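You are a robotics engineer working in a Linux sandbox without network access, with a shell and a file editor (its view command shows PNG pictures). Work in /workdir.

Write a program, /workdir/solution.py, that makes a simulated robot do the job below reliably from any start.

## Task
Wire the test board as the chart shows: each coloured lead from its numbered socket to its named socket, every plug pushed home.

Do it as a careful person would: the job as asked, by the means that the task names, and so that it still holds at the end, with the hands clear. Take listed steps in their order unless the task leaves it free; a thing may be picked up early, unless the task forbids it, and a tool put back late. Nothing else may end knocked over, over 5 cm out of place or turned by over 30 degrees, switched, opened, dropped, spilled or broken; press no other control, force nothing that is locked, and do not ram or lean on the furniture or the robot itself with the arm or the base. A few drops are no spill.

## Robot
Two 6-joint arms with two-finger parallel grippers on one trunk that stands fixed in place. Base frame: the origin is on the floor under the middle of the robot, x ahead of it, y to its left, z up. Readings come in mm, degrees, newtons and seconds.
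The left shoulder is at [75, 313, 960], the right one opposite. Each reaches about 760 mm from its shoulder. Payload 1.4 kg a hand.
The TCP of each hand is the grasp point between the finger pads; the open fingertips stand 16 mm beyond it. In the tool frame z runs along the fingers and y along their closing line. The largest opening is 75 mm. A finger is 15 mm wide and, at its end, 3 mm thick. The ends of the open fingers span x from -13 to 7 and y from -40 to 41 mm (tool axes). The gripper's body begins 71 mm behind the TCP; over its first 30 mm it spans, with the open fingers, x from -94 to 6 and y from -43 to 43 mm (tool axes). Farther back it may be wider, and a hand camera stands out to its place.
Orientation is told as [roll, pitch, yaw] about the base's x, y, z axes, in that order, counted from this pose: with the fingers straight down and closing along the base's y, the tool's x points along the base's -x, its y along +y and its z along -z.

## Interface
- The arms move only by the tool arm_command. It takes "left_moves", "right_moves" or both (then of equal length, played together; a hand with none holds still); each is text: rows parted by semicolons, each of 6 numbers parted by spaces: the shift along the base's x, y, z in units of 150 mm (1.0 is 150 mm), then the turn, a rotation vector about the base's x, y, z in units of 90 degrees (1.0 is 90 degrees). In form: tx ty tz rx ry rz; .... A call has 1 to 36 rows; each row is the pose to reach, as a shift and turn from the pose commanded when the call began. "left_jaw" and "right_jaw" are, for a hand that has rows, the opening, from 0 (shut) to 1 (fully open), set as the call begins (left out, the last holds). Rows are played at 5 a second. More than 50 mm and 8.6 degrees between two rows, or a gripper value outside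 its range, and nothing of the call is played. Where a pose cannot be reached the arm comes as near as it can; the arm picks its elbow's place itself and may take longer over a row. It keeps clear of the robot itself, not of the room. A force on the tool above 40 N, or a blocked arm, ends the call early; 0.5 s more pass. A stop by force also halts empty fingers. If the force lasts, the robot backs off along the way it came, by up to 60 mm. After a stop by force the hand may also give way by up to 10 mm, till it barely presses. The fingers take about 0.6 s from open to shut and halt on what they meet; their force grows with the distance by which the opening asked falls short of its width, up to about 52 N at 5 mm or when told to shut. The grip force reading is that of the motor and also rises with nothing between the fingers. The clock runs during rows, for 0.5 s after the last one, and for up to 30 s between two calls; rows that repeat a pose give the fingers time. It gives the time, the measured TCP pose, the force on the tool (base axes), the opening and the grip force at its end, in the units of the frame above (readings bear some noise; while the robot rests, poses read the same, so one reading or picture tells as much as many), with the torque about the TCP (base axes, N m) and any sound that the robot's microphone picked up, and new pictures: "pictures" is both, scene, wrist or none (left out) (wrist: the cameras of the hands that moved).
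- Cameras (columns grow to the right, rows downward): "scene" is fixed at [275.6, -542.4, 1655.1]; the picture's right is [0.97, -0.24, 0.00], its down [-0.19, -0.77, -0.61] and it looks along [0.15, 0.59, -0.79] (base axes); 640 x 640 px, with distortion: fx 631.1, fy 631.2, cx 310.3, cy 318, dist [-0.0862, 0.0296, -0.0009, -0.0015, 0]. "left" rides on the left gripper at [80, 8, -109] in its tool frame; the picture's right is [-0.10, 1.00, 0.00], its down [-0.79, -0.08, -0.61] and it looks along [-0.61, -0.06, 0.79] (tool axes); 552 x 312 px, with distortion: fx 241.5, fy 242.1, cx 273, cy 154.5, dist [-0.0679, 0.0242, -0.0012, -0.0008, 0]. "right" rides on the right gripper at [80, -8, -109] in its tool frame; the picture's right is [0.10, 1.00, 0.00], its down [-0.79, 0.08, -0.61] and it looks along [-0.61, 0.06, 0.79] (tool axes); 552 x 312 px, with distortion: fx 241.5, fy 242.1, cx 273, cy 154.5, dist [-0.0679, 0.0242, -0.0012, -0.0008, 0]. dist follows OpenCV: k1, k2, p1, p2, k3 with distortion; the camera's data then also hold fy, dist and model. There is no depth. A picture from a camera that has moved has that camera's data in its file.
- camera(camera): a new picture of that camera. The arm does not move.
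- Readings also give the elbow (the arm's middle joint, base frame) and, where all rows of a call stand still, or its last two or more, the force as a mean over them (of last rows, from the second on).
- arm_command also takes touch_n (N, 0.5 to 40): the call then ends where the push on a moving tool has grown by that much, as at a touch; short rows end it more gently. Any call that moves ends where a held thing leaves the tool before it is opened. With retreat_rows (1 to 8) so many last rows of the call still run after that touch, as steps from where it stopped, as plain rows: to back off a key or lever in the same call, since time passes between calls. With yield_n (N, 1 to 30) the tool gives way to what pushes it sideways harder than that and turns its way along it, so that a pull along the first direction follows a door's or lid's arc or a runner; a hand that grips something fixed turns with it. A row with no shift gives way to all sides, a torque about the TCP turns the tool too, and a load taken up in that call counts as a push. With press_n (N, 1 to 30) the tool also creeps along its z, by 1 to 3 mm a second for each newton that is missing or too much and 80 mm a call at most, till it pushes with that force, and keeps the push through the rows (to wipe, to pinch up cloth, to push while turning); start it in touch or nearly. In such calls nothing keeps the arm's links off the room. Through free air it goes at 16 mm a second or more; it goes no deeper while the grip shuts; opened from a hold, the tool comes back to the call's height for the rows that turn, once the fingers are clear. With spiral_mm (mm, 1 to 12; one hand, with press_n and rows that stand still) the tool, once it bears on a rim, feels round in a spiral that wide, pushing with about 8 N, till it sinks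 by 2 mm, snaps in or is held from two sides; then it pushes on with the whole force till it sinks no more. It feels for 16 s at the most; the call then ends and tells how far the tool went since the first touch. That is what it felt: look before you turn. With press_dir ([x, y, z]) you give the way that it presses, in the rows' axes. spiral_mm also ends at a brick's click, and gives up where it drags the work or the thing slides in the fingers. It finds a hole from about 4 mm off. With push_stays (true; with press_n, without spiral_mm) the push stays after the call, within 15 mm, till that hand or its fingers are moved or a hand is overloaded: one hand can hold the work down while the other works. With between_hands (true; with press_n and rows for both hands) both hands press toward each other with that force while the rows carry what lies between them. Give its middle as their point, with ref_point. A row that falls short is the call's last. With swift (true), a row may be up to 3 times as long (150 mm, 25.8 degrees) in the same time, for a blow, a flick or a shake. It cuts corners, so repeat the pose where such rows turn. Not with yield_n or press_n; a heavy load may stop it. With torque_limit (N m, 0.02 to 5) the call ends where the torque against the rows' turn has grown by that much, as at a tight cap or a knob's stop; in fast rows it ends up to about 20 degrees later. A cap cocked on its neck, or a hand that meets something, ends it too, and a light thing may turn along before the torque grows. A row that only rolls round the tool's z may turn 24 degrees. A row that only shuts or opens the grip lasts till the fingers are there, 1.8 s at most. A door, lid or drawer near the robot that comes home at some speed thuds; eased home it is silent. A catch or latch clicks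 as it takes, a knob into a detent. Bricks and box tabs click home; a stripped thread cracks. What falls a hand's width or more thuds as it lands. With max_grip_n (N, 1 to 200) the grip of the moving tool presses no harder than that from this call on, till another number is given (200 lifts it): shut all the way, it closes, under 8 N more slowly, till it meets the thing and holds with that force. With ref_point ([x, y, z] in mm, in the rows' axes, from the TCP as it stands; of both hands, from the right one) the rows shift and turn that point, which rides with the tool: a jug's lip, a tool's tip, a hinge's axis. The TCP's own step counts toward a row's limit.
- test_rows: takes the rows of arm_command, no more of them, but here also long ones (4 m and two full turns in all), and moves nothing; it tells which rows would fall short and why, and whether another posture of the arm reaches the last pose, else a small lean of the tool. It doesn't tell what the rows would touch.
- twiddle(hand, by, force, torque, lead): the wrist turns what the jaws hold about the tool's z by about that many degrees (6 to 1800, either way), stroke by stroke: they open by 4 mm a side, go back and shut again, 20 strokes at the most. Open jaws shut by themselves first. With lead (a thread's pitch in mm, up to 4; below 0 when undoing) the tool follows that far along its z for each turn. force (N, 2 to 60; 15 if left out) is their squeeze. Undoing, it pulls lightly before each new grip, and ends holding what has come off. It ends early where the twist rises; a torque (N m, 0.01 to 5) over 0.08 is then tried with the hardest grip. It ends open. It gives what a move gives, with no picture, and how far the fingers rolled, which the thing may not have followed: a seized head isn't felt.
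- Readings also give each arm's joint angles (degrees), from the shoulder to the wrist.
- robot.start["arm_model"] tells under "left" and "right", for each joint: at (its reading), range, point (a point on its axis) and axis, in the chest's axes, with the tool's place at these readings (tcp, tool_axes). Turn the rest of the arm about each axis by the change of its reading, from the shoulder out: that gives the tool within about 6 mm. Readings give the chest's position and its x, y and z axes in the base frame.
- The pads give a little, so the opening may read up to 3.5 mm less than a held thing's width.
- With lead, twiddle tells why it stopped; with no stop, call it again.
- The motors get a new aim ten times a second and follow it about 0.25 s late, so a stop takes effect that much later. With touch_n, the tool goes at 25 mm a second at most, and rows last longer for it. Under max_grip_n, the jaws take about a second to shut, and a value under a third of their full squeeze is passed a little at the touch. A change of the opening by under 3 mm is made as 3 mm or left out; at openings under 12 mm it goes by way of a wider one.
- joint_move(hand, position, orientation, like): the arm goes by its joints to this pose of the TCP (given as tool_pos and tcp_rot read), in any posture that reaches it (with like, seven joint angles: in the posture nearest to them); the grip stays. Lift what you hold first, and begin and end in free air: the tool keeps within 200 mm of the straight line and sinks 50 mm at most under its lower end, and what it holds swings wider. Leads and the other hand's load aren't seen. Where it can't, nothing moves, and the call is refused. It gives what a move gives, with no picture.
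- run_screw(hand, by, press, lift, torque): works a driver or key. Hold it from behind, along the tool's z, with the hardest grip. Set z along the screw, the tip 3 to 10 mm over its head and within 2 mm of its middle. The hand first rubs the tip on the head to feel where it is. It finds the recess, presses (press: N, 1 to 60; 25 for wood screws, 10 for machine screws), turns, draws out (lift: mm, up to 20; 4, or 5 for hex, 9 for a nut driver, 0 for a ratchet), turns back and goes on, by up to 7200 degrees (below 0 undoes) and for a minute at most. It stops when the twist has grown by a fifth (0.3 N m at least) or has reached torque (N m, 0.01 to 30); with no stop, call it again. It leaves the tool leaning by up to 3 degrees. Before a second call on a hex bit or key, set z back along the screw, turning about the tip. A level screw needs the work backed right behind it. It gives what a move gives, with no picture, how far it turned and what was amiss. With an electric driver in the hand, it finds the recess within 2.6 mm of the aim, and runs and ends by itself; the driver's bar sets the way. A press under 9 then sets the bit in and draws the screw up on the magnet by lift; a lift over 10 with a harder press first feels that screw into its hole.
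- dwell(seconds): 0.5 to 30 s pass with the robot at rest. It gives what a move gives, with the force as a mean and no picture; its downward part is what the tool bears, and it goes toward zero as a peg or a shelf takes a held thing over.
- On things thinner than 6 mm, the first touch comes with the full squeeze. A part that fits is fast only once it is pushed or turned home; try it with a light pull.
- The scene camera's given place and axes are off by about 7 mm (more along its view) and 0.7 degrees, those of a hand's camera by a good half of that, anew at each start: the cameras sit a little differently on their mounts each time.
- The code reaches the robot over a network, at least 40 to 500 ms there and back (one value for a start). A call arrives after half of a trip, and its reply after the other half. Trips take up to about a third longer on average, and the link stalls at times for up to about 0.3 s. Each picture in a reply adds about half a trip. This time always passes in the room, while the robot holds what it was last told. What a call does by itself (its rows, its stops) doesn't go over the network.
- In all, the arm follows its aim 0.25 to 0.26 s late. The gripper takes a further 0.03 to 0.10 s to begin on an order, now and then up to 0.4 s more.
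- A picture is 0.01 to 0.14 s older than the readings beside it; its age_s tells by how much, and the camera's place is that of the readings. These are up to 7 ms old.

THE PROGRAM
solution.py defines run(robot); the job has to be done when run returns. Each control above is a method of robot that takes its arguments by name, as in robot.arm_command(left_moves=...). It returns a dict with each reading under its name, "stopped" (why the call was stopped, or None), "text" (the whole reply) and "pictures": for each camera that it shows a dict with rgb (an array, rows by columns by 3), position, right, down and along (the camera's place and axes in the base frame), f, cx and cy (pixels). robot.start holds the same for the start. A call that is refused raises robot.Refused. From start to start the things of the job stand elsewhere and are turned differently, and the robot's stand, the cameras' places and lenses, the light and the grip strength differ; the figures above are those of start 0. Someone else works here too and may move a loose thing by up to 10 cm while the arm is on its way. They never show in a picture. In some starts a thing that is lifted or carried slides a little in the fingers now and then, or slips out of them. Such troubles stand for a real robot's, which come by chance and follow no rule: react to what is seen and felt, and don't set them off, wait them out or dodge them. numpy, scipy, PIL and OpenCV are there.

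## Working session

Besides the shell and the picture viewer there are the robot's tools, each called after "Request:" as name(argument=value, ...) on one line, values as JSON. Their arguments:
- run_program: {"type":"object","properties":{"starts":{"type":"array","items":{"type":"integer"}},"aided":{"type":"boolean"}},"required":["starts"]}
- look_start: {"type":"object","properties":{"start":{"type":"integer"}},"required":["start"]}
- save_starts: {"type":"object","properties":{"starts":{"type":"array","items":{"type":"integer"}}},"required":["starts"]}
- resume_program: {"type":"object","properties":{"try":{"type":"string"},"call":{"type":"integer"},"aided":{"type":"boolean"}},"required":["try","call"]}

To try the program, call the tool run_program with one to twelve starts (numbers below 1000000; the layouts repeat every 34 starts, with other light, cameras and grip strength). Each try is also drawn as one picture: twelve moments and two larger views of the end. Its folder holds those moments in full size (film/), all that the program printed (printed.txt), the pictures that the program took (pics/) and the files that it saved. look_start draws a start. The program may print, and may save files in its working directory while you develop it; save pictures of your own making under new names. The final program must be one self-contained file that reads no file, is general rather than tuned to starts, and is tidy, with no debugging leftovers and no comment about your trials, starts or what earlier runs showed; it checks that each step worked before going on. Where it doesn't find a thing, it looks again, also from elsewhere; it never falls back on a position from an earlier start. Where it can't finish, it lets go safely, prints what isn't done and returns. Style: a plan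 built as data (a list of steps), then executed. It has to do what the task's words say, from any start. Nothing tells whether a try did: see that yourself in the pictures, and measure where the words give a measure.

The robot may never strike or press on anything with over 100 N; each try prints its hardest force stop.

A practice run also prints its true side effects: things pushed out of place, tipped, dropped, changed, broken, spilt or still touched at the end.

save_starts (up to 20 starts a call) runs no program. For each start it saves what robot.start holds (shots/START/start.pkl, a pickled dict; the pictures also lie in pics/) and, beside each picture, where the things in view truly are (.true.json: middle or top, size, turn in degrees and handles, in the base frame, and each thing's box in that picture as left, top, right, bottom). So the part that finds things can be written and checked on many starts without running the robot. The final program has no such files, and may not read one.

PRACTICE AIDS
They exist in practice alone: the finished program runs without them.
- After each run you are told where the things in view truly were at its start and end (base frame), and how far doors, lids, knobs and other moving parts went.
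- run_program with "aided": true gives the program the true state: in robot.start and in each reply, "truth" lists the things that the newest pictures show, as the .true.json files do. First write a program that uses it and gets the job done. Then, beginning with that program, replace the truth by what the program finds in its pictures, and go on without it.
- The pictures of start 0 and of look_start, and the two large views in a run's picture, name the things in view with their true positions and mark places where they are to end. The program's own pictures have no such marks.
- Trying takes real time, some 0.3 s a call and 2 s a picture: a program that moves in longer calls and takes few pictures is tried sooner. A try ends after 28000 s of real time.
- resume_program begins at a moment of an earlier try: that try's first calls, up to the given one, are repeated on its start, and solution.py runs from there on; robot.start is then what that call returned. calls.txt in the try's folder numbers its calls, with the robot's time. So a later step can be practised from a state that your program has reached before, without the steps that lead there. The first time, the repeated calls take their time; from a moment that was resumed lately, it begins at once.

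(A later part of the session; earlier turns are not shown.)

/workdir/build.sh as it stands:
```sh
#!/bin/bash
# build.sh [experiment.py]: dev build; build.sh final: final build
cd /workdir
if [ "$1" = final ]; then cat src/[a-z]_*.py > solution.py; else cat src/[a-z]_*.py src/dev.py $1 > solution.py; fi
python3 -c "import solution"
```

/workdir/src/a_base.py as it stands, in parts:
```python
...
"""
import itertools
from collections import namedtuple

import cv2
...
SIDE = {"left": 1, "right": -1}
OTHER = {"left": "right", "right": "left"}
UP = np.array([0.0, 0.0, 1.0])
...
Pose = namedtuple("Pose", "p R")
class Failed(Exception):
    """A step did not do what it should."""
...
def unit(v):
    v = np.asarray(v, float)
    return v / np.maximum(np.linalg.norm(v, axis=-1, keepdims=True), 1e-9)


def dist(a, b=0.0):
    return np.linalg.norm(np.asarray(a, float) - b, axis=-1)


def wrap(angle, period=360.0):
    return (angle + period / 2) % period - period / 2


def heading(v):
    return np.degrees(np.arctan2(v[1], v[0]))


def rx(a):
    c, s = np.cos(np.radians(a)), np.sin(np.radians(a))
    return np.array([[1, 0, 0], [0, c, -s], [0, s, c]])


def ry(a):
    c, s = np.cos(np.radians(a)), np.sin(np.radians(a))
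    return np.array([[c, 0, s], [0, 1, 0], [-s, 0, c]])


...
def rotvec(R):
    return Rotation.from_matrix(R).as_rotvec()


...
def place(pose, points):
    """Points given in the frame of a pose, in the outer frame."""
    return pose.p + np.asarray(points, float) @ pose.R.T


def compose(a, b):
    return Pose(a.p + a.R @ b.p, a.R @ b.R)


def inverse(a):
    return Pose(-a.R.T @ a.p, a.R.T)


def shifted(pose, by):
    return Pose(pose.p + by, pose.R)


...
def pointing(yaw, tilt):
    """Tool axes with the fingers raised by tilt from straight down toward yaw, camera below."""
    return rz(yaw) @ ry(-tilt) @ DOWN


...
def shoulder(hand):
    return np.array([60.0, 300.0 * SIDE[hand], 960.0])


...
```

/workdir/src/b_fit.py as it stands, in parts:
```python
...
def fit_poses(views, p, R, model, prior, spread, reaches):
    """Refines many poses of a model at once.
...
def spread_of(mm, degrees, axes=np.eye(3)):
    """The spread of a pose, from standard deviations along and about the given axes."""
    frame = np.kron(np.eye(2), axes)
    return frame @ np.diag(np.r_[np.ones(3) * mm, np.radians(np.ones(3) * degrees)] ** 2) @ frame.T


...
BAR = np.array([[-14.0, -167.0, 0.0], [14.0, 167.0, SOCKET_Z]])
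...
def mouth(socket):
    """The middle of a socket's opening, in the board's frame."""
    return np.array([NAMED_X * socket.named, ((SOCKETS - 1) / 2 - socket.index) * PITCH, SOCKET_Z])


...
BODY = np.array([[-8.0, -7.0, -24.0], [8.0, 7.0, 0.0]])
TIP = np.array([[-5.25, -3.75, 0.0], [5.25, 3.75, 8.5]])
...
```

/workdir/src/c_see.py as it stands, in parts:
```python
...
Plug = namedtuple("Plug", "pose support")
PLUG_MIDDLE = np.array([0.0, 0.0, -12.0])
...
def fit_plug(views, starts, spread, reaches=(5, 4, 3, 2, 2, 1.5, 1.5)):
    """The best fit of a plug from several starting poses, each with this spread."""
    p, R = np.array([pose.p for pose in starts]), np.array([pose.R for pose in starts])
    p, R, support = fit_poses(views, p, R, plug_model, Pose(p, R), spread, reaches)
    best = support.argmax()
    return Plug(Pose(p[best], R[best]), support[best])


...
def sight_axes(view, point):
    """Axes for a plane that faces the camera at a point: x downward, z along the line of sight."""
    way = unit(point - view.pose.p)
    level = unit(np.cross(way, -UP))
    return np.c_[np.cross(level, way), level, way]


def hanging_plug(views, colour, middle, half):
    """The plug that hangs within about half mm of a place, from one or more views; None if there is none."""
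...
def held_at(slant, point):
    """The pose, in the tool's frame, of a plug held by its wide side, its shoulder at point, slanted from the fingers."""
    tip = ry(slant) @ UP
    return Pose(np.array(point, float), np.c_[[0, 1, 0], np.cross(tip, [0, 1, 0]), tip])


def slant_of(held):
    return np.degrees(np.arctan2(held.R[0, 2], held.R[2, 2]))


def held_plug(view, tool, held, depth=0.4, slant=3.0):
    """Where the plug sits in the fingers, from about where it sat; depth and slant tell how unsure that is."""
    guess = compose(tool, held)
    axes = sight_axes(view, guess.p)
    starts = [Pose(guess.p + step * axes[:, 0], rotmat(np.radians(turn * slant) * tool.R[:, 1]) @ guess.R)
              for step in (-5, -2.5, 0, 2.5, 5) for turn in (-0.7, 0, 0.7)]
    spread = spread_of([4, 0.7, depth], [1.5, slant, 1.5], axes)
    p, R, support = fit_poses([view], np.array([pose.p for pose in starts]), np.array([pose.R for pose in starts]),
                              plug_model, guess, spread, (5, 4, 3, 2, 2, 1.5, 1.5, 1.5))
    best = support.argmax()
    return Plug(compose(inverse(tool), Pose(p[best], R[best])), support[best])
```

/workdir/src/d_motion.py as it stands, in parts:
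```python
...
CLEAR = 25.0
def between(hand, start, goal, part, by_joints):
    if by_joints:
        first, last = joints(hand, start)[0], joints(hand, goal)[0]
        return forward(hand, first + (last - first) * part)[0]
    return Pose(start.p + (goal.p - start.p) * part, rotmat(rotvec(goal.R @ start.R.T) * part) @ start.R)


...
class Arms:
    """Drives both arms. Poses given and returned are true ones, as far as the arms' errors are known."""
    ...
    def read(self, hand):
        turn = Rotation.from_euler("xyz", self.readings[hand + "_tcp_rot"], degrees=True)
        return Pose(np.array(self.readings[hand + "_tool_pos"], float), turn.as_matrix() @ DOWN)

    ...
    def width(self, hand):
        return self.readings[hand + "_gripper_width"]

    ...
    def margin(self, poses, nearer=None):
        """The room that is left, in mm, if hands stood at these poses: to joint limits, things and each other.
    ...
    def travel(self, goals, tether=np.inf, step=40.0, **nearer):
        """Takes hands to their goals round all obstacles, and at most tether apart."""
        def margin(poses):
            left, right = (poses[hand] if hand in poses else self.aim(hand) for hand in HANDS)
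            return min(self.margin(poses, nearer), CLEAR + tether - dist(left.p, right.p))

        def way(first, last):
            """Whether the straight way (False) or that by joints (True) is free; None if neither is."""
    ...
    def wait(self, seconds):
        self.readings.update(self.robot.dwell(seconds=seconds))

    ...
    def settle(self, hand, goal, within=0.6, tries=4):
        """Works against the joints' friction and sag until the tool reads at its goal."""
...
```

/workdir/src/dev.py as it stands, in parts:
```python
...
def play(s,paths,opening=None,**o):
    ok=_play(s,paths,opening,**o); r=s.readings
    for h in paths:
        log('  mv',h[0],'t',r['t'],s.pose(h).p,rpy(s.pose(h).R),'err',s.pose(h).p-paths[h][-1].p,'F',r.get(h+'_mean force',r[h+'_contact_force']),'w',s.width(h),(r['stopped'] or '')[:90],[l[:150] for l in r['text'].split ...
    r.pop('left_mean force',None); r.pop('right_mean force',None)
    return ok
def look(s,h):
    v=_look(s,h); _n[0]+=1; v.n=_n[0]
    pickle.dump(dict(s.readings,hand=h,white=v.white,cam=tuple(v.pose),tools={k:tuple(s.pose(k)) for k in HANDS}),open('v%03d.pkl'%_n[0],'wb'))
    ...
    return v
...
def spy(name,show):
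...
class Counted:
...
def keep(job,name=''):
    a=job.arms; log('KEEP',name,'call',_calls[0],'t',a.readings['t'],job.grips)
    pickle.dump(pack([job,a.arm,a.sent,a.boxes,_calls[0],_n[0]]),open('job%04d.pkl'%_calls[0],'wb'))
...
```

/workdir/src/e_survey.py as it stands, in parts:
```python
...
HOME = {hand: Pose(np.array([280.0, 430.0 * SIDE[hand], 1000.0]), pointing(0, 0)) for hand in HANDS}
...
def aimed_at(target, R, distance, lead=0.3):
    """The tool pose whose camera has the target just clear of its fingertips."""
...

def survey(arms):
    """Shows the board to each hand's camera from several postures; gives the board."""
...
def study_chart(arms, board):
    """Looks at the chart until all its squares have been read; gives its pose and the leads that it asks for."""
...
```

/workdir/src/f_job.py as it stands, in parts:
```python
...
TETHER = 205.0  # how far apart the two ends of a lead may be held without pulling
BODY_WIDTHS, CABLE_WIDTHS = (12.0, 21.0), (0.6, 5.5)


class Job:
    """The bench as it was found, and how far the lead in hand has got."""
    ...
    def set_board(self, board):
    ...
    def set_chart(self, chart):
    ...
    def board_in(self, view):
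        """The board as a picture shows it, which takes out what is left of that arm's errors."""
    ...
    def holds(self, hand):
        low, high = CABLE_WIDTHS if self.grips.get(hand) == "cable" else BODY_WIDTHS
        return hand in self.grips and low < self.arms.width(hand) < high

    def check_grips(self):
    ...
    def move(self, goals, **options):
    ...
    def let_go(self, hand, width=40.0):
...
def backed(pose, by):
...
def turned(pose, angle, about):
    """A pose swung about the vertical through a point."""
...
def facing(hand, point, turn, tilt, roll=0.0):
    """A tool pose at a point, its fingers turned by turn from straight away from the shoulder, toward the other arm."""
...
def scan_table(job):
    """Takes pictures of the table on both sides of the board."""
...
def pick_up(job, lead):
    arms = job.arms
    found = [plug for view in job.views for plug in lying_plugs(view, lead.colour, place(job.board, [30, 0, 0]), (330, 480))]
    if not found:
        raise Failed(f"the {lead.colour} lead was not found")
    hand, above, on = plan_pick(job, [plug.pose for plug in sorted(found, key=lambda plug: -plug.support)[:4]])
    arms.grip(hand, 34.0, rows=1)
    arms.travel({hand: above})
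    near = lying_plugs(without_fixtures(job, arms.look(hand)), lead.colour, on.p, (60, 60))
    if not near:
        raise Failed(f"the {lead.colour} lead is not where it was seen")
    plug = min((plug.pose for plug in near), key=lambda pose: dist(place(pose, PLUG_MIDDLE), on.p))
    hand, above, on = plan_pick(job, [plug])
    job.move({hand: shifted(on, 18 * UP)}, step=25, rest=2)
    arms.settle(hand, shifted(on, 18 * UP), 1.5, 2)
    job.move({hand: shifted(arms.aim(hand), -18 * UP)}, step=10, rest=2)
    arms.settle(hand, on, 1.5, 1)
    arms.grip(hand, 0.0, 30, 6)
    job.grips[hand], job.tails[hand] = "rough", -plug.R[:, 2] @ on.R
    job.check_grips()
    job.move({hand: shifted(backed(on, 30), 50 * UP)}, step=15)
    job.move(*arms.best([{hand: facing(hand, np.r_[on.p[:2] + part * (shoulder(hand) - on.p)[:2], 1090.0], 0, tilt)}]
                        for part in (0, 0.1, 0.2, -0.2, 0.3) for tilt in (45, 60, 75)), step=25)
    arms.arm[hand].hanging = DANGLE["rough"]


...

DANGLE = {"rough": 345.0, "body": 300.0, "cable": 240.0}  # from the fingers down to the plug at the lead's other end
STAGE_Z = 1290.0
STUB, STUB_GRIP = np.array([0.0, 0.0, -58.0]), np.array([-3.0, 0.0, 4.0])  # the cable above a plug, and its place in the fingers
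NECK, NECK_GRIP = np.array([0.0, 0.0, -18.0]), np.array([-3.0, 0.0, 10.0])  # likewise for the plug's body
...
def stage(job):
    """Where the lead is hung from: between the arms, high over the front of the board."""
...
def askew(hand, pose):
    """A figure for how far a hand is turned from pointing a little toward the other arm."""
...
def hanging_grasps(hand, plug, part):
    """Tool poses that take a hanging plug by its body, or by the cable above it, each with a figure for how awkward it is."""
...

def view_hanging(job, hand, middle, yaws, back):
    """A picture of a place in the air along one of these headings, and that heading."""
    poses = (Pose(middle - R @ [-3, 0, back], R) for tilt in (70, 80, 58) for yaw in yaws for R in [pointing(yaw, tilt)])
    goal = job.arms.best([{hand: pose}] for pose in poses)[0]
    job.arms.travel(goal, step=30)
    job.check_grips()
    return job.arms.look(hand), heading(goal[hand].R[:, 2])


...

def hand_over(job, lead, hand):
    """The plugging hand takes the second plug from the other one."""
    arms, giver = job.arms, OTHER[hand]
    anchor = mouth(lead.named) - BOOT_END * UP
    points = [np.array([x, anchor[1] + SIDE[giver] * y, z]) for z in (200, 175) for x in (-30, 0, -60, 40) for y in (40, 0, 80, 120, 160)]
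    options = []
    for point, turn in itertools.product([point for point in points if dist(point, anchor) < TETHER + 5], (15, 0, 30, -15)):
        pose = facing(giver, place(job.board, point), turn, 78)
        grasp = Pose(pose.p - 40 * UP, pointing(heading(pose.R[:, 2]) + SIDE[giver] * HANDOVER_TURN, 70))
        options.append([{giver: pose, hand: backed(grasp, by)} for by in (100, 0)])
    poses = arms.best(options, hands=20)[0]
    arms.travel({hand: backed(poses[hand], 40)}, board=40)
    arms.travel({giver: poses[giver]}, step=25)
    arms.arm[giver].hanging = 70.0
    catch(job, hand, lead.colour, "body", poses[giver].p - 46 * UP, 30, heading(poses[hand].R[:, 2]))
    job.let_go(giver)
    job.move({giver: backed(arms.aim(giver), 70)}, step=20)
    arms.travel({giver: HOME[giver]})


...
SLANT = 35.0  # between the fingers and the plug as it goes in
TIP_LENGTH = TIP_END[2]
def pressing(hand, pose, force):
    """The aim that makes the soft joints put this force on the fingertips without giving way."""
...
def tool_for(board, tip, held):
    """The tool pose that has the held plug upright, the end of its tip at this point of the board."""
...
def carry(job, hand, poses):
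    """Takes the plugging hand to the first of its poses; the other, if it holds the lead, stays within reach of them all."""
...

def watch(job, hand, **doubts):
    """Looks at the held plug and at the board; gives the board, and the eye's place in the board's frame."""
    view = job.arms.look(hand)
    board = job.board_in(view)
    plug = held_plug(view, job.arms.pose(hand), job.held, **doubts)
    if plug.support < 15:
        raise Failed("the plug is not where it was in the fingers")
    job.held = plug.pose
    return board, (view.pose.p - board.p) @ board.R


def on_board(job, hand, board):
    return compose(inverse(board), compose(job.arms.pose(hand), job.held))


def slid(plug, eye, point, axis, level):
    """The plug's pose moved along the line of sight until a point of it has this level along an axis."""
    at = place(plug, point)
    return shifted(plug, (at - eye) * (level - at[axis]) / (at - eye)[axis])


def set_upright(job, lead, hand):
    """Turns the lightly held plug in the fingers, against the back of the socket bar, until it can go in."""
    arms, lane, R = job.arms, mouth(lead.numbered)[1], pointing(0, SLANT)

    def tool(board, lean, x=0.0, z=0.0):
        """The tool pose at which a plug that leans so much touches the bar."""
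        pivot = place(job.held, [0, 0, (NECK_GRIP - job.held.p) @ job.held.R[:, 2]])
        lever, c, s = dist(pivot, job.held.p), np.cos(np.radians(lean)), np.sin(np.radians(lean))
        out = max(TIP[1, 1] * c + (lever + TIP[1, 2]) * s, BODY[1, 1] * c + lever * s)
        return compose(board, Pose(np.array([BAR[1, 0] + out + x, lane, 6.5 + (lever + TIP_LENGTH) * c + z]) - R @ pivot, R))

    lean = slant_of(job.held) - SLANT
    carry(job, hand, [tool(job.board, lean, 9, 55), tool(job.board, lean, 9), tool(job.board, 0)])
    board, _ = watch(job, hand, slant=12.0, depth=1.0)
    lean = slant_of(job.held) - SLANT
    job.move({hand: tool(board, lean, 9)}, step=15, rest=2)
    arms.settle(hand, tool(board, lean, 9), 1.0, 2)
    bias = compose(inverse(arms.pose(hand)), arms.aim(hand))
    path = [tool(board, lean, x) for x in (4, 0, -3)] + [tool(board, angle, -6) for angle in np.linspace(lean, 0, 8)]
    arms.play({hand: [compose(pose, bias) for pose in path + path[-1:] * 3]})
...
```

```bash
cd /workdir; cp -r src bak/src_025; python3 - <<'EOF'
import re
def sub(f,a,b):
    s=open(f).read(); assert s.count(a)==1,(f,a,s.count(a)); open(f,'w').write(s.replace(a,b))
def cut(f,start,end,new):
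    s=open(f).read(); i=s.index(start); j=s.index(end,i) if end else len(s); open(f,'w').write(s[:i]+new+s[j:])
sub('src/a_base.py','import itertools\n','import itertools\nimport time\n')
cut('src/c_see.py','def held_plug(',None,'''def held_plug(view, tool, held, across=0.4, along=2.0, slant=1.5):
    """Where the plug sits in the fingers, from about where it sat; the numbers tell how unsure that is."""
    guess = compose(tool, held)
    starts = [Pose(guess.p + step * along * guess.R[:, 2], guess.R @ rx(turn * slant))
              for step in (-1.3, -0.65, 0, 0.65, 1.3) for turn in (-1, 0, 1)]
    p, R, support = fit_poses([view], np.array([pose.p for pose in starts]), np.array([pose.R for pose in starts]), plug_model,
                              guess, spread_of([0.7, across, along], [slant, 1.5, 1.5], guess.R), (5, 4, 3, 2, 2, 1.5, 1.5, 1.5))
    best = support.argmax()
    return Plug(compose(inverse(tool), Pose(p[best], R[best])), support[best])
''')
f='src/f_job.py'
sub(f,'''DANGLE = {"rough": 345.0, "body": 300.0, "cable": 240.0}  # from the fingers down to the plug at the lead's other end
''','''LEAD_LENGTH, STUB_LENGTH = 350.0, 46.0  # from the middle of a plug to the other, and to where its cable is held
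''')
sub(f,'''    arms.arm[hand].hanging = DANGLE["rough"]
''','''    arms.arm[hand].hanging = LEAD_LENGTH
''')
cut(f,'def view_hanging(','def hand_over(','''def face_hanging(job, hand, middle, yaws, back):
    """Turns a hand's camera on a place in the air, along one of these headings; gives that heading."""
    poses = (Pose(middle - R @ [-3, 0, back], R) for tilt in (70, 80, 58) for yaw in yaws for R in [pointing(yaw, tilt)])
    goal = job.arms.best([{hand: pose}] for pose in poses)[0]
    job.arms.travel(goal, step=30)
    job.check_grips()
    return heading(goal[hand].R[:, 2])


def still_plug(job, hand, colour, middle, half):
    """Watches a hanging plug until it has stopped swinging; gives the last picture and the plug, or None for it."""
    sights = []
    for count in range(14):
        view = job.arms.look(hand)
        plug = hanging_plug([view], colour, middle, half)
        if not plug:
            break
        sights.append(unit(place(plug.pose, PLUG_MIDDLE) - view.pose.p))
        if count % 2 == 0:
            time.sleep(job.arms.chance.uniform(0, 0.4))
        elif dist(*sights[-2:]) * dist(plug.pose.p, view.pose.p) < 1.2:
            break
        else:
            job.arms.wait(5.0)
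    return view, plug


def find_hanging(job, hand, colour, middle, half, yaw):
    """Finds a hanging plug from two sides; the hand ends facing it about along yaw."""
    turns = -SIDE[hand] * np.array([35, -35, 25, -25, 50, -50])
    for attempt in range(3):
        first_yaw = face_hanging(job, hand, middle, yaw + np.roll(turns, -attempt), 60 + half)
        first, plug = still_plug(job, hand, colour, middle, half)
        if plug:
            near = place(plug.pose, PLUG_MIDDLE)
            face_hanging(job, hand, near, [yaw + turn for turn in (0, 10, -10, 20, -20, 35, -35) if abs(wrap(yaw + turn - first_yaw)) > 20], 65)
            plug = hanging_plug([first, job.arms.look(hand)], colour, near, 25)
        if plug:
            return plug.pose
        half += 20
    raise Failed("the hanging plug was not found")


def line_up(job, hand, colour, part, middle, half, yaw):
    """Has the other hand turn its hanging end until this one can take it; gives the plug and the pose to take it in."""
    arms, giver = job.arms, OTHER[hand]
    for _ in range(4):
        plug = find_hanging(job, hand, colour, middle, half, yaw)
        top, hanging = arms.aim(giver), arms.arm[giver].hanging
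        options = []
        for swing in range(-120, 121, 10):
            for grasp, cost in hanging_grasps(hand, turned(plug, swing, top.p), part):
                lifted = turned(top, swing, top.p)
                options.append((cost + askew(hand, grasp) + askew(giver, lifted) + abs(swing) / 4 + 25 * (swing != 0), lifted, grasp))
        arms.arm[giver].hanging = 0.0
        poses = arms.best(([{giver: lifted, hand: backed(grasp, by)} for by in (0, 60)]
                           for _, lifted, grasp in sorted(options, key=lambda option: option[0])), hands=12)[0]
        arms.arm[giver].hanging = hanging
        swing = np.degrees(rotvec(poses[giver].R @ top.R.T)[2])
        if abs(swing) < 1:
            return plug, poses[hand]
        middle, half = place(turned(plug, swing, top.p), PLUG_MIDDLE), 30
        yaw = heading(poses[hand].R[:, 2])
        arms.travel({giver: poses[giver], hand: backed(poses[hand], 90)}, step=25)
    raise Failed("the hanging plug would not turn the right way")


def catch(job, hand, colour, part, middle, half, yaw=None):
    """Takes the end that hangs from the other hand, by the wide side of the plug's body or by the cable above it."""
    arms, giver = job.arms, OTHER[hand]
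    hanging = arms.arm[giver].hanging
    yaw = heading(middle - shoulder(hand)) if yaw is None else yaw
    arms.grip(hand, 40.0, rows=1)
    for _ in range(4):
        plug, grasp = line_up(job, hand, colour, part, middle, half, yaw)
        arms.travel({hand: backed(grasp, 60)}, step=30)
        arms.arm[giver].hanging = 0.0
        job.move({hand: backed(grasp, 28)}, step=20, rest=3)
        view = arms.look(hand)
        spread = spread_of([4, 4, 0.5], 4, sight_axes(view, plug.p))
        closer = fit_plug([view], [shifted(plug, view.pose.R @ [a, b, 0]) for a in (-3, 0, 3) for b in (-3, 0, 3)], spread)
        if closer.support > 20:
            grasp, plug = compose(compose(closer.pose, inverse(plug)), grasp), closer.pose
        job.move({hand: shifted(grasp, arms.aim(hand).p - arms.pose(hand).p)}, step=10, rest=2)
        arms.settle(hand, grasp, 1.5, 1)
        arms.grip(hand, 0.0, *((2, 12) if part == "body" else (30, 8)))
        job.grips[hand], job.tails[hand] = part, -plug.R[:, 2] @ grasp.R
        if job.holds(hand):
            if part == "body":
                seen = compose(inverse(arms.pose(hand)), plug)
                job.held = held_at(slant_of(seen), seen.p * [1, 0, 1])
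            return
        job.let_go(hand)
        job.move({hand: backed(grasp, 60)}, step=20)
        arms.arm[giver].hanging = hanging
        middle, half, yaw = place(plug, PLUG_MIDDLE), 30, heading(grasp.R[:, 2])
    raise Failed("the hanging plug could not be taken")


def bend(job, hand, pose, way):
    """How far the cable has to bend, from a hand at this pose, to run a given way."""
    return np.degrees(np.arccos(np.clip(pose.R @ job.tails[hand] @ unit(way), -1, 1)))


def easy_on_cable(job, hand, points, toward, rolls):
    """Poses of a hand at any of these points, first those in which its cable leaves straight for toward."""
    options = []
    for (point, cost), turn, tilt, roll in itertools.product(points, (0, 20, -20, 40, -40, 60, -60), (80, 95, 65, 50), rolls):
        pose = facing(hand, point, turn, tilt, roll)
        options.append((cost + bend(job, hand, pose, toward - point) + abs(turn - 5) / 5 + abs(roll) / 8, pose))
    return [pose for _, pose in sorted(options, key=lambda option: option[0])]


def hang_lead(job, holder):
    """Lets the lead hang from one hand, and gives where its other end hangs.

    The other hand lets go of that end about where it will hang, so that it neither swings nor kinks.
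    """
    arms, other, top, grip = job.arms, OTHER[holder], stage(job), job.grips[holder]
    ups = easy_on_cable(job, holder, [(top, 0)], top - UP, (0,) if grip == "cable" else (0, 45, -45, 80, -80, 105, -105))
    up = arms.best([{holder: turned(pose, swing, top), other: HOME[other]} for swing in (0, 30, -30)] for pose in ups)[0][holder]
    drop = LEAD_LENGTH - STUB_LENGTH * (grip == "cable") - 70 * (bend(job, holder, up, -UP) / 180) ** 1.5
    if other in job.grips:
        points = [(top + [0, SIDE[other] * y, rise - drop], y / 3) for y, rise in ((25, 15), (60, 35), (110, 80), (160, 140))]
        low = arms.best([{other: pose, holder: up}] for pose in
                        easy_on_cable(job, other, points, top, (0, 50, -50, 80, -80, 105, -105, 135, -135, 160, -160, 180)))[0][other]
        level = {hand: Pose(top + [0, SIDE[hand] * 90, -140], between(hand, arms.aim(hand), goal, 0.5, True).R)
                 for hand, goal in ((holder, up), (other, low))}
        if arms.margin(level) > CLEAR:
            arms.travel(level, tether=300, step=30)
        arms.travel({holder: up, other: low}, tether=drop, step=30)
        job.check_grips()
        job.let_go(other, 50)
        job.move({other: backed(low, 45)}, step=25)
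    else:
        arms.travel({holder: up}, step=30)
    arms.arm[holder].hanging = drop
    job.check_grips()
    return top - drop * UP


def share_ends(job, lead, hand):
    """Gets one plug's body into the plugging hand and the cable by the other plug into the other hand."""
    wanted = {hand: "body", OTHER[hand]: "cable"}
    while job.grips != wanted:
        holder = max(job.grips, key=lambda side: job.grips[side] == wanted[side])
        catch(job, OTHER[holder], lead.colour, wanted[OTHER[holder]], hang_lead(job, holder), 60)


''')
sub(f,'poses[giver].p - 46 * UP','poses[giver].p - STUB_LENGTH * UP')
sub(f,'''BODY_WIDTHS, CABLE_WIDTHS = (12.0, 21.0), (0.6, 5.5)
''','''WIDTHS = {"rough": (12.0, 21.0), "cable": (0.6, 5.5), "body": (15.0, 17.0), "upright": (14.0, 16.5)}  # the opening in each grip
''')
sub(f,'''        low, high = CABLE_WIDTHS if self.grips.get(hand) == "cable" else BODY_WIDTHS
        return hand in self.grips and low < self.arms.width(hand) < high
''','''        low, high = WIDTHS[self.grips[hand]]
        return low < self.arms.width(hand) < high
''')
cut(f,'def watch(job',None,'''def watch(job, hand, **doubts):
    """Looks at the held plug and at the board; gives the board."""
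    view = job.arms.look(hand)
    board = job.board_in(view)
    plug = held_plug(view, job.arms.pose(hand), job.held, **doubts)
    if plug.support < 15:
        raise Failed("the plug is not where it was in the fingers")
    job.held = plug.pose
    return board


def on_board(job, hand, board):
    return compose(inverse(board), compose(job.arms.pose(hand), job.held))


def set_upright(job, lead, hand):
    """Turns the lightly held plug in the fingers, against the back of the socket bar, until it can go in."""
    arms, lane, R = job.arms, mouth(lead.numbered)[1], pointing(0, SLANT)

    def lever():
        """From where the fingers hold the plug to its shoulder."""
        return np.clip((job.held.p - NECK_GRIP) @ job.held.R[:, 2], 12, 24)

    def tool(board, lean, x=0.0, z=0.0):
        """The tool pose at which a plug that leans so much touches the bar."""
        pivot, c, s = place(job.held, -lever() * UP), np.cos(np.radians(lean)), np.sin(np.radians(lean))
        out = max(TIP[1, 1] * c + (lever() + TIP[1, 2]) * s, BODY[1, 1] * c + lever() * s)
        return compose(board, Pose(np.array([BAR[1, 0] + out + x, lane, 7 + (lever() + TIP_LENGTH) * c + z]) - R @ pivot, R))

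    lean = slant_of(job.held) - SLANT
    carry(job, hand, [tool(job.board, lean, 9, 55), tool(job.board, lean, 9), tool(job.board, 0)])
    board, beyond = watch(job, hand, across=2.5, along=3.0, slant=8.0), 6.0
    for _ in range(4):
        lean = slant_of(job.held) - SLANT
        job.move({hand: tool(board, lean, 9)}, step=15, rest=2)
        arms.settle(hand, tool(board, lean, 9), 1.5, 1)
        bias = compose(inverse(arms.pose(hand)), arms.aim(hand))
        path = [tool(board, lean, x) for x in (4, 0, -3)] + [tool(board, angle, -beyond) for angle in np.linspace(lean, 0, 8)]
        arms.play({hand: [compose(pose, bias) for pose in path + path[-1:] * 3]})
        job.check_grips()
        board = job.board_in(arms.look(hand))
        job.held = held_at(SLANT, place(job.held, -lever() * UP) + lever() * ry(SLANT) @ UP)
        gap_left = place(on_board(job, hand, board), [0, -BODY[1, 1], 0])[0] - BAR[1, 0]
        job.held = shifted(job.held, -gap_left * job.held.R[:, 1])
        arms.play({hand: [tool(board, 0, 6), tool(board, 0, 8, 10)] + [tool(board, 0, 8, 25)] * 3})
        board = watch(job, hand, across=0.5, along=3.5, slant=8.0)
        if slant_of(job.held) < SLANT + 7:
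            break
        beyond += (slant_of(job.held) - SLANT) / 2.5
    else:
        raise Failed("the plug would not turn in the fingers")
    arms.grip(hand, 0.0, 200, 5)
    job.grips[hand] = "upright"
    job.move({hand: tool(board, 0, 8, 55)}, step=15)


def plug_in(job, hand, socket):
    """Finds the socket's opening with the tip, pushes the plug home and lets go of it."""
    arms, hole, board = job.arms, mouth(socket), job.board
    carry(job, hand, [tool_for(board, hole + z * UP, job.held) for z in (35, -TIP_LENGTH)])
    for miss in (0.0, 0.0, 2.0, -2.0, 4.0, -4.0):
        job.move({hand: tool_for(board, hole + 8 * UP, job.held)}, step=12, rest=2)
        board = watch(job, hand)
        for height in (4.0, 1.5):
            goal = tool_for(board, hole + [miss, 0, height], job.held)
            arms.settle(hand, goal, 0.0, 1)
        aim = shifted(arms.aim(hand), (goal.p - arms.pose(hand).p) * [1, 1, 0] - 5.5 * UP)
        rub = [(0, 0), (0, 0), (1, 0), (2, 0), (2, 0), (0, 1), (-2, 0), (-3, 0), (-3, 0), (0, -1), (2, 0), (0, 0), (0, 0), (0, 0)]
        arms.play({hand: [pressing(hand, aim, board.R @ [x, y, -2.0]) for x, y in rub]})
        board = job.board_in(arms.look(hand))
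        tip = place(on_board(job, hand, board), TIP_LENGTH * UP) - hole
        if tip[2] < -1.5 and dist(tip[:2]) < 3.5:
            break
        job.move({hand: shifted(arms.pose(hand), 9 * UP)}, step=10)
    else:
        raise Failed("the plug did not find its socket")
    aim = shifted(arms.pose(hand), -9 * UP)
    for force in (10, 15, 19, 23, 27, 31, 35):
        job.move({hand: pressing(hand, aim, -force * UP)}, step=15, rest=3)
        if "snap" in arms.readings["text"]:
            break
    else:
        raise Failed("the plug did not snap home")
    job.move({hand: pressing(hand, arms.pose(hand), -3 * UP)}, step=20, rest=2)
    job.let_go(hand, 28.0)
    job.seated.add(socket)
    job.move({hand: backed(arms.aim(hand), 60)}, step=15)
''')
EOF
cat >> src/dev.py <<'EOF'
spy('on_board',lambda r,job,hand,board:('tip',place(r,[0,0,10]),'slant',slant_of(job.held)))
EOF
cat > exp.py <<'EOF'
def wire(job,colour,h):
    lead=[l for l in job.leads if l.colour==colour][0]
    pick_up(job,lead); keep(job,'picked')
    share_ends(job,lead,h); keep(job,'shared')
    set_upright(job,lead,h); keep(job,'upright')
    plug_in(job,h,lead.named); keep(job,'in')
    hand_over(job,lead,h); keep(job,'handed')
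    set_upright(job,lead,h); keep(job,'upright')
    plug_in(job,h,lead.numbered); keep(job,'in')
    job.arms.travel({h:aimed_at(place(job.board,[50,0,30]),pointing(0,35),300)},board=30); job.arms.look(h); job.arms.travel(HOME); keep(job,'done')
def run(robot):
    job=Job(Arms(Counted(robot))); job.set_board(survey(job.arms))
    chart,job.leads=study_chart(job.arms,job.board); job.set_chart(chart); scan_table(job); keep(job,'scanned')
    wire(job,'red','left')
EOF
sed -i "s/log('KEEP',name,'call',_calls\[0\],/log('KEEP',name,'call',_calls[0],'real',time.strftime('%H:%M:%S'),/" src/dev.py
./build.sh exp.py
```

```text
(no output)
```

Request:
run_program(starts=[0,30,2,11], aided=true)

```text
start 0: the program crashed; ended at 134 s after 47 calls; force stops 0; side effects: none; picture: runs/026_start0/film.png
truly, at the start (base frame, mm): red lead middle [463.0, -318.0, 744.0]; red plug middle [450.0, -218.0, 749.0], turned -4.0 degrees; red plug middle [492.0, -220.0, 747.0], turned -6.0 degrees; green lead middle [576.0, 424.0, 745.0]; green plug middle [532.0, 328.0, 747.0], turned 164.0 degrees; green plug middle [572.0, 329.0, 747.0], turned 162.0 degrees; blue lead middle [646.0, -258.0, 743.0]; blue plug middle [618.0, -162.0, 747.0], turned 4.0 degrees; blue plug middle [660.0, -159.0, 747.0], turned 5.0 degrees; orange lead middle [344.0, 314.0, 743.0]; orange plug middle [349.0, 213.0, 747.0], turned -165.0 degrees; orange plug middle [389.0, 224.0, 747.0], turned -165.0 degrees; purple lead middle [598.0, 425.0, 744.0]; purple plug middle [642.0, 331.0, 747.0], turned -147.0 degrees; purple plug middle [671.0, 360.0, 747.0], turned -147.0 degrees; brown lead middle [572.0, -289.0, 743.0]
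truly, at the end (base frame, mm): red lead middle [463.0, -318.0, 744.0]; red plug middle [450.0, -218.0, 749.0], turned -4.0 degrees; red plug middle [492.0, -220.0, 747.0], turned -6.0 degrees; green lead middle [576.0, 424.0, 745.0]; green plug middle [532.0, 328.0, 747.0], turned 164.0 degrees; green plug middle [572.0, 329.0, 747.0], turned 162.0 degrees; blue lead middle [646.0, -258.0, 743.0]; blue plug middle [618.0, -162.0, 747.0], turned 4.0 degrees; blue plug middle [660.0, -159.0, 747.0], turned 5.0 degrees; orange lead middle [344.0, 314.0, 743.0]; orange plug middle [349.0, 213.0, 747.0], turned -165.0 degrees; orange plug middle [389.0, 224.0, 747.0], turned -165.0 degrees; purple lead middle [598.0, 425.0, 744.0]; purple plug middle [642.0, 331.0, 747.0], turned -147.0 degrees; purple plug middle [671.0, 360.0, 747.0], turned -147.0 degrees; brown lead middle [572.0, -289.0, 743.0]
Traceback (most recent call last):
  File "solution.py", line 1562, in run
    wire(job,'red','left')
    ~~~~^^^^^^^^^^^^^^^^^^
  File "solution.py", line 1551, in wire
    pick_up(job,lead); keep(job,'picked')
    ~~~~~~~^^^^^^^^^^
  File "solution.py", line 1138, in pick_up
    raise Failed(f"the {lead.colour} lead is not where it was seen")
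<run_path>.Failed: the red lead is not where it was seen

start 30: the program crashed; ended at 110 s after 47 calls; force stops 0; side effects: none; picture: runs/026_start30/film.png
truly, at the start (base frame, mm): red lead middle [312.0, -86.0, 744.0]; red plug middle [248.0, -17.0, 747.0], turned -17.0 degrees; red plug middle [288.0, -30.0, 747.0], turned -17.0 degrees; green lead middle [450.0, 444.0, 743.0]; green plug middle [424.0, 346.0, 747.0], turned 178.0 degrees; green plug middle [466.0, 345.0, 747.0], turned 178.0 degrees; blue lead middle [536.0, -216.0, 745.0]; blue plug middle [520.0, -114.0, 747.0], turned 1.0 degrees; blue plug middle [554.0, -123.0, 747.0], turned 5.0 degrees; orange lead middle [267.0, 479.0, 743.0]; orange plug middle [232.0, 383.0, 747.0], turned 169.0 degrees; orange plug middle [273.0, 379.0, 747.0], turned 173.0 degrees; purple lead middle [508.0, 492.0, 743.0]; purple plug middle [503.0, 391.0, 747.0], turned -171.0 degrees; purple plug middle [544.0, 397.0, 747.0], turned -171.0 degrees; brown lead middle [495.0, -211.0, 743.0]
truly, at the end (base frame, mm): red lead middle [312.0, -86.0, 744.0]; red plug middle [248.0, -17.0, 747.0], turned -17.0 degrees; red plug middle [288.0, -30.0, 747.0], turned -17.0 degrees; green lead middle [450.0, 444.0, 743.0]; green plug middle [466.0, 345.0, 747.0], turned 178.0 degrees; blue lead middle [536.0, -216.0, 745.0]; blue plug middle [520.0, -114.0, 747.0], turned 1.0 degrees; blue plug middle [554.0, -123.0, 747.0], turned 5.0 degrees; orange lead middle [267.0, 479.0, 743.0]; orange plug middle [232.0, 383.0, 747.0], turned 169.0 degrees; orange plug middle [273.0, 379.0, 747.0], turned 173.0 degrees; purple lead middle [508.0, 492.0, 743.0]; purple plug middle [503.0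, 391.0, 747.0], turned -171.0 degrees; purple plug middle [544.0, 397.0, 747.0], turned -171.0 degrees; brown lead middle [495.0, -211.0, 743.0]; brown plug middle [423.0, -140.0, 747.0], turned 33.0 degrees
Traceback (most recent call last):
  File "solution.py", line 1562, in run
    wire(job,'red','left')
    ~~~~^^^^^^^^^^^^^^^^^^
  File "solution.py", line 1551, in wire
    pick_up(job,lead); keep(job,'picked')
    ~~~~~~~^^^^^^^^^^
  File "solution.py", line 1138, in pick_up
    raise Failed(f"the {lead.colour} lead is not where it was seen")
<run_path>.Failed: the red lead is not where it was seen

start 2: the program crashed; ended at 175 s after 86 calls; force stops 1, the hardest at 40 N; side effects: tb red lead a is still touched; tb red lead b is still touched; tb red lead is still touched; picture: runs/026_start2/film.png
truly, at the start (base frame, mm): red lead middle [405.0, -302.0, 743.0]; red plug middle [351.0, -217.0, 747.0], turned 21.0 degrees; red plug middle [390.0, -202.0, 747.0], turned 21.0 degrees; green lead middle [472.0, 426.0, 743.0]; green plug middle [430.0, 335.0, 747.0], turned 168.0 degrees; green plug middle [471.0, 326.0, 747.0], turned 168.0 degrees; blue lead middle [596.0, -294.0, 743.0]; blue plug middle [582.0, -194.0, 747.0], turned -4.0 degrees; blue plug middle [624.0, -197.0, 747.0], turned -4.0 degrees; orange lead middle [333.0, 348.0, 743.0]; orange plug middle [260.0, 279.0, 747.0], turned 146.0 degrees; orange plug middle [295.0, 255.0, 747.0], turned 146.0 degrees; purple lead middle [541.0, 413.0, 743.0]; purple plug middle [514.0, 316.0, 747.0], turned 177.0 degrees; purple plug middle [556.0, 313.0, 747.0], turned 177.0 degrees; brown lead middle [477.0, -280.0, 743.0]
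truly, at the end (base frame, mm): red lead middle [342.0, 33.0, 1103.0]; red plug middle [358.0, 18.0, 1098.0], turned -161.0 degrees; red plug middle [373.0, 25.0, 1070.0], turned -68.0 degrees; green lead middle [472.0, 426.0, 743.0]; green plug middle [430.0, 335.0, 747.0], turned 168.0 degrees; green plug middle [471.0, 326.0, 747.0], turned 168.0 degrees; blue lead middle [596.0, -294.0, 743.0]; blue plug middle [582.0, -194.0, 747.0], turned -4.0 degrees; blue plug middle [624.0, -197.0, 747.0], turned -4.0 degrees; orange lead middle [333.0, 348.0, 743.0]; orange plug middle [260.0, 279.0, 747.0], turned 146.0 degrees; orange plug middle [295.0, 255.0, 747.0], turned 146.0 degrees; purple lead middle [541.0, 413.0, 743.0]; purple plug middle [514.0, 316.0, 747.0], turned 177.0 degrees; purple plug middle [556.0, 313.0, 747.0], turned 177.0 degrees; brown lead middle [477.0, -280.0, 743.0]
Traceback (most recent call last):
  File "solution.py", line 1562, in run
    wire(job,'red','left')
    ~~~~^^^^^^^^^^^^^^^^^^
  File "solution.py", line 1552, in wire
    share_ends(job,lead,h); keep(job,'shared')
    ~~~~~~~~~~^^^^^^^^^^^^
  File "solution.py", line 1332, in share_ends
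    catch(job, OTHER[holder], lead.colour, wanted[OTHER[holder]], hang_lead(job, holder), 60)
                                                                  ~~~~~~~~~^^^^^^^^^^^^^
  File "solution.py", line 1316, in hang_lead
    arms.travel({holder: up, other: low}, tether=drop, step=30)
    ~~~~~~~~~~~^^^^^^^^^^^^^^^^^^^^^^^^^^^^^^^^^^^^^^^^^^^^^^^^
  File "solution.py", line 880, in travel
    raise Failed("an arm was stopped on its way")
<run_path>.Failed: an arm was stopped on its way

start 11: the program crashed; ended at 234 s after 124 calls; force stops 0; side effects: tb red lead is still touched; picture: runs/026_start11/film.png
truly, at the start (base frame, mm): red lead middle [381.0, -297.0, 743.0]; red plug middle [341.0, -204.0, 747.0], turned 11.0 degrees; red plug middle [382.0, -196.0, 747.0], turned 11.0 degrees; green lead middle [449.0, 397.0, 743.0]; green plug middle [437.0, 297.0, 747.0], turned -175.0 degrees; green plug middle [479.0, 300.0, 747.0], turned -175.0 degrees; blue lead middle [483.0, -292.0, 745.0]; blue plug middle [518.0, -195.0, 747.0], turned -27.0 degrees; blue plug middle [552.0, -222.0, 747.0], turned -32.0 degrees; orange lead middle [249.0, 290.0, 744.0]; orange plug middle [227.0, 191.0, 747.0], turned 180.0 degrees; orange plug middle [269.0, 191.0, 747.0], turned 179.0 degrees; purple lead middle [611.0, 397.0, 743.0]; purple plug middle [547.0, 319.0, 747.0], turned 153.0 degrees; purple plug middle [584.0, 299.0, 747.0], turned 153.0 degrees; brown lead middle [455.0, -298.0, 744.0]
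truly, at the end (base frame, mm): red lead middle [382.0, 154.0, 909.0]; red plug middle [385.0, 107.0, 900.0], turned 86.0 degrees; red plug middle [401.0, 170.0, 773.0], turned -89.0 degrees; green lead middle [449.0, 397.0, 743.0]; green plug middle [437.0, 297.0, 747.0], turned -175.0 degrees; green plug middle [479.0, 300.0, 747.0], turned -175.0 degrees; blue lead middle [483.0, -292.0, 745.0]; blue plug middle [518.0, -195.0, 747.0], turned -27.0 degrees; blue plug middle [552.0, -222.0, 747.0], turned -32.0 degrees; orange lead middle [249.0, 290.0, 744.0]; orange plug middle [227.0, 191.0, 747.0], turned 180.0 degrees; orange plug middle [269.0, 191.0, 747.0], turned 179.0 degrees; purple lead middle [611.0, 397.0, 743.0]; purple plug middle [547.0, 319.0, 747.0], turned 153.0 degrees; purple plug middle [584.0, 299.0, 747.0], turned 153.0 degrees; brown lead middle [455.0, -298.0, 744.0]
Traceback (most recent call last):
  File "solution.py", line 1562, in run
    wire(job,'red','left')
    ~~~~^^^^^^^^^^^^^^^^^^
  File "solution.py", line 1553, in wire
    set_upright(job,lead,h); keep(job,'upright')
    ~~~~~~~~~~~^^^^^^^^^^^^
  File "solution.py", line 1428, in set_upright
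    job.check_grips()
    ~~~~~~~~~~~~~~~^^
  File "solution.py", line 1058, in check_grips
    raise Failed(f"the lead has slipped out of the {hand} hand")
<run_path>.Failed: the lead has slipped out of the left hand
```

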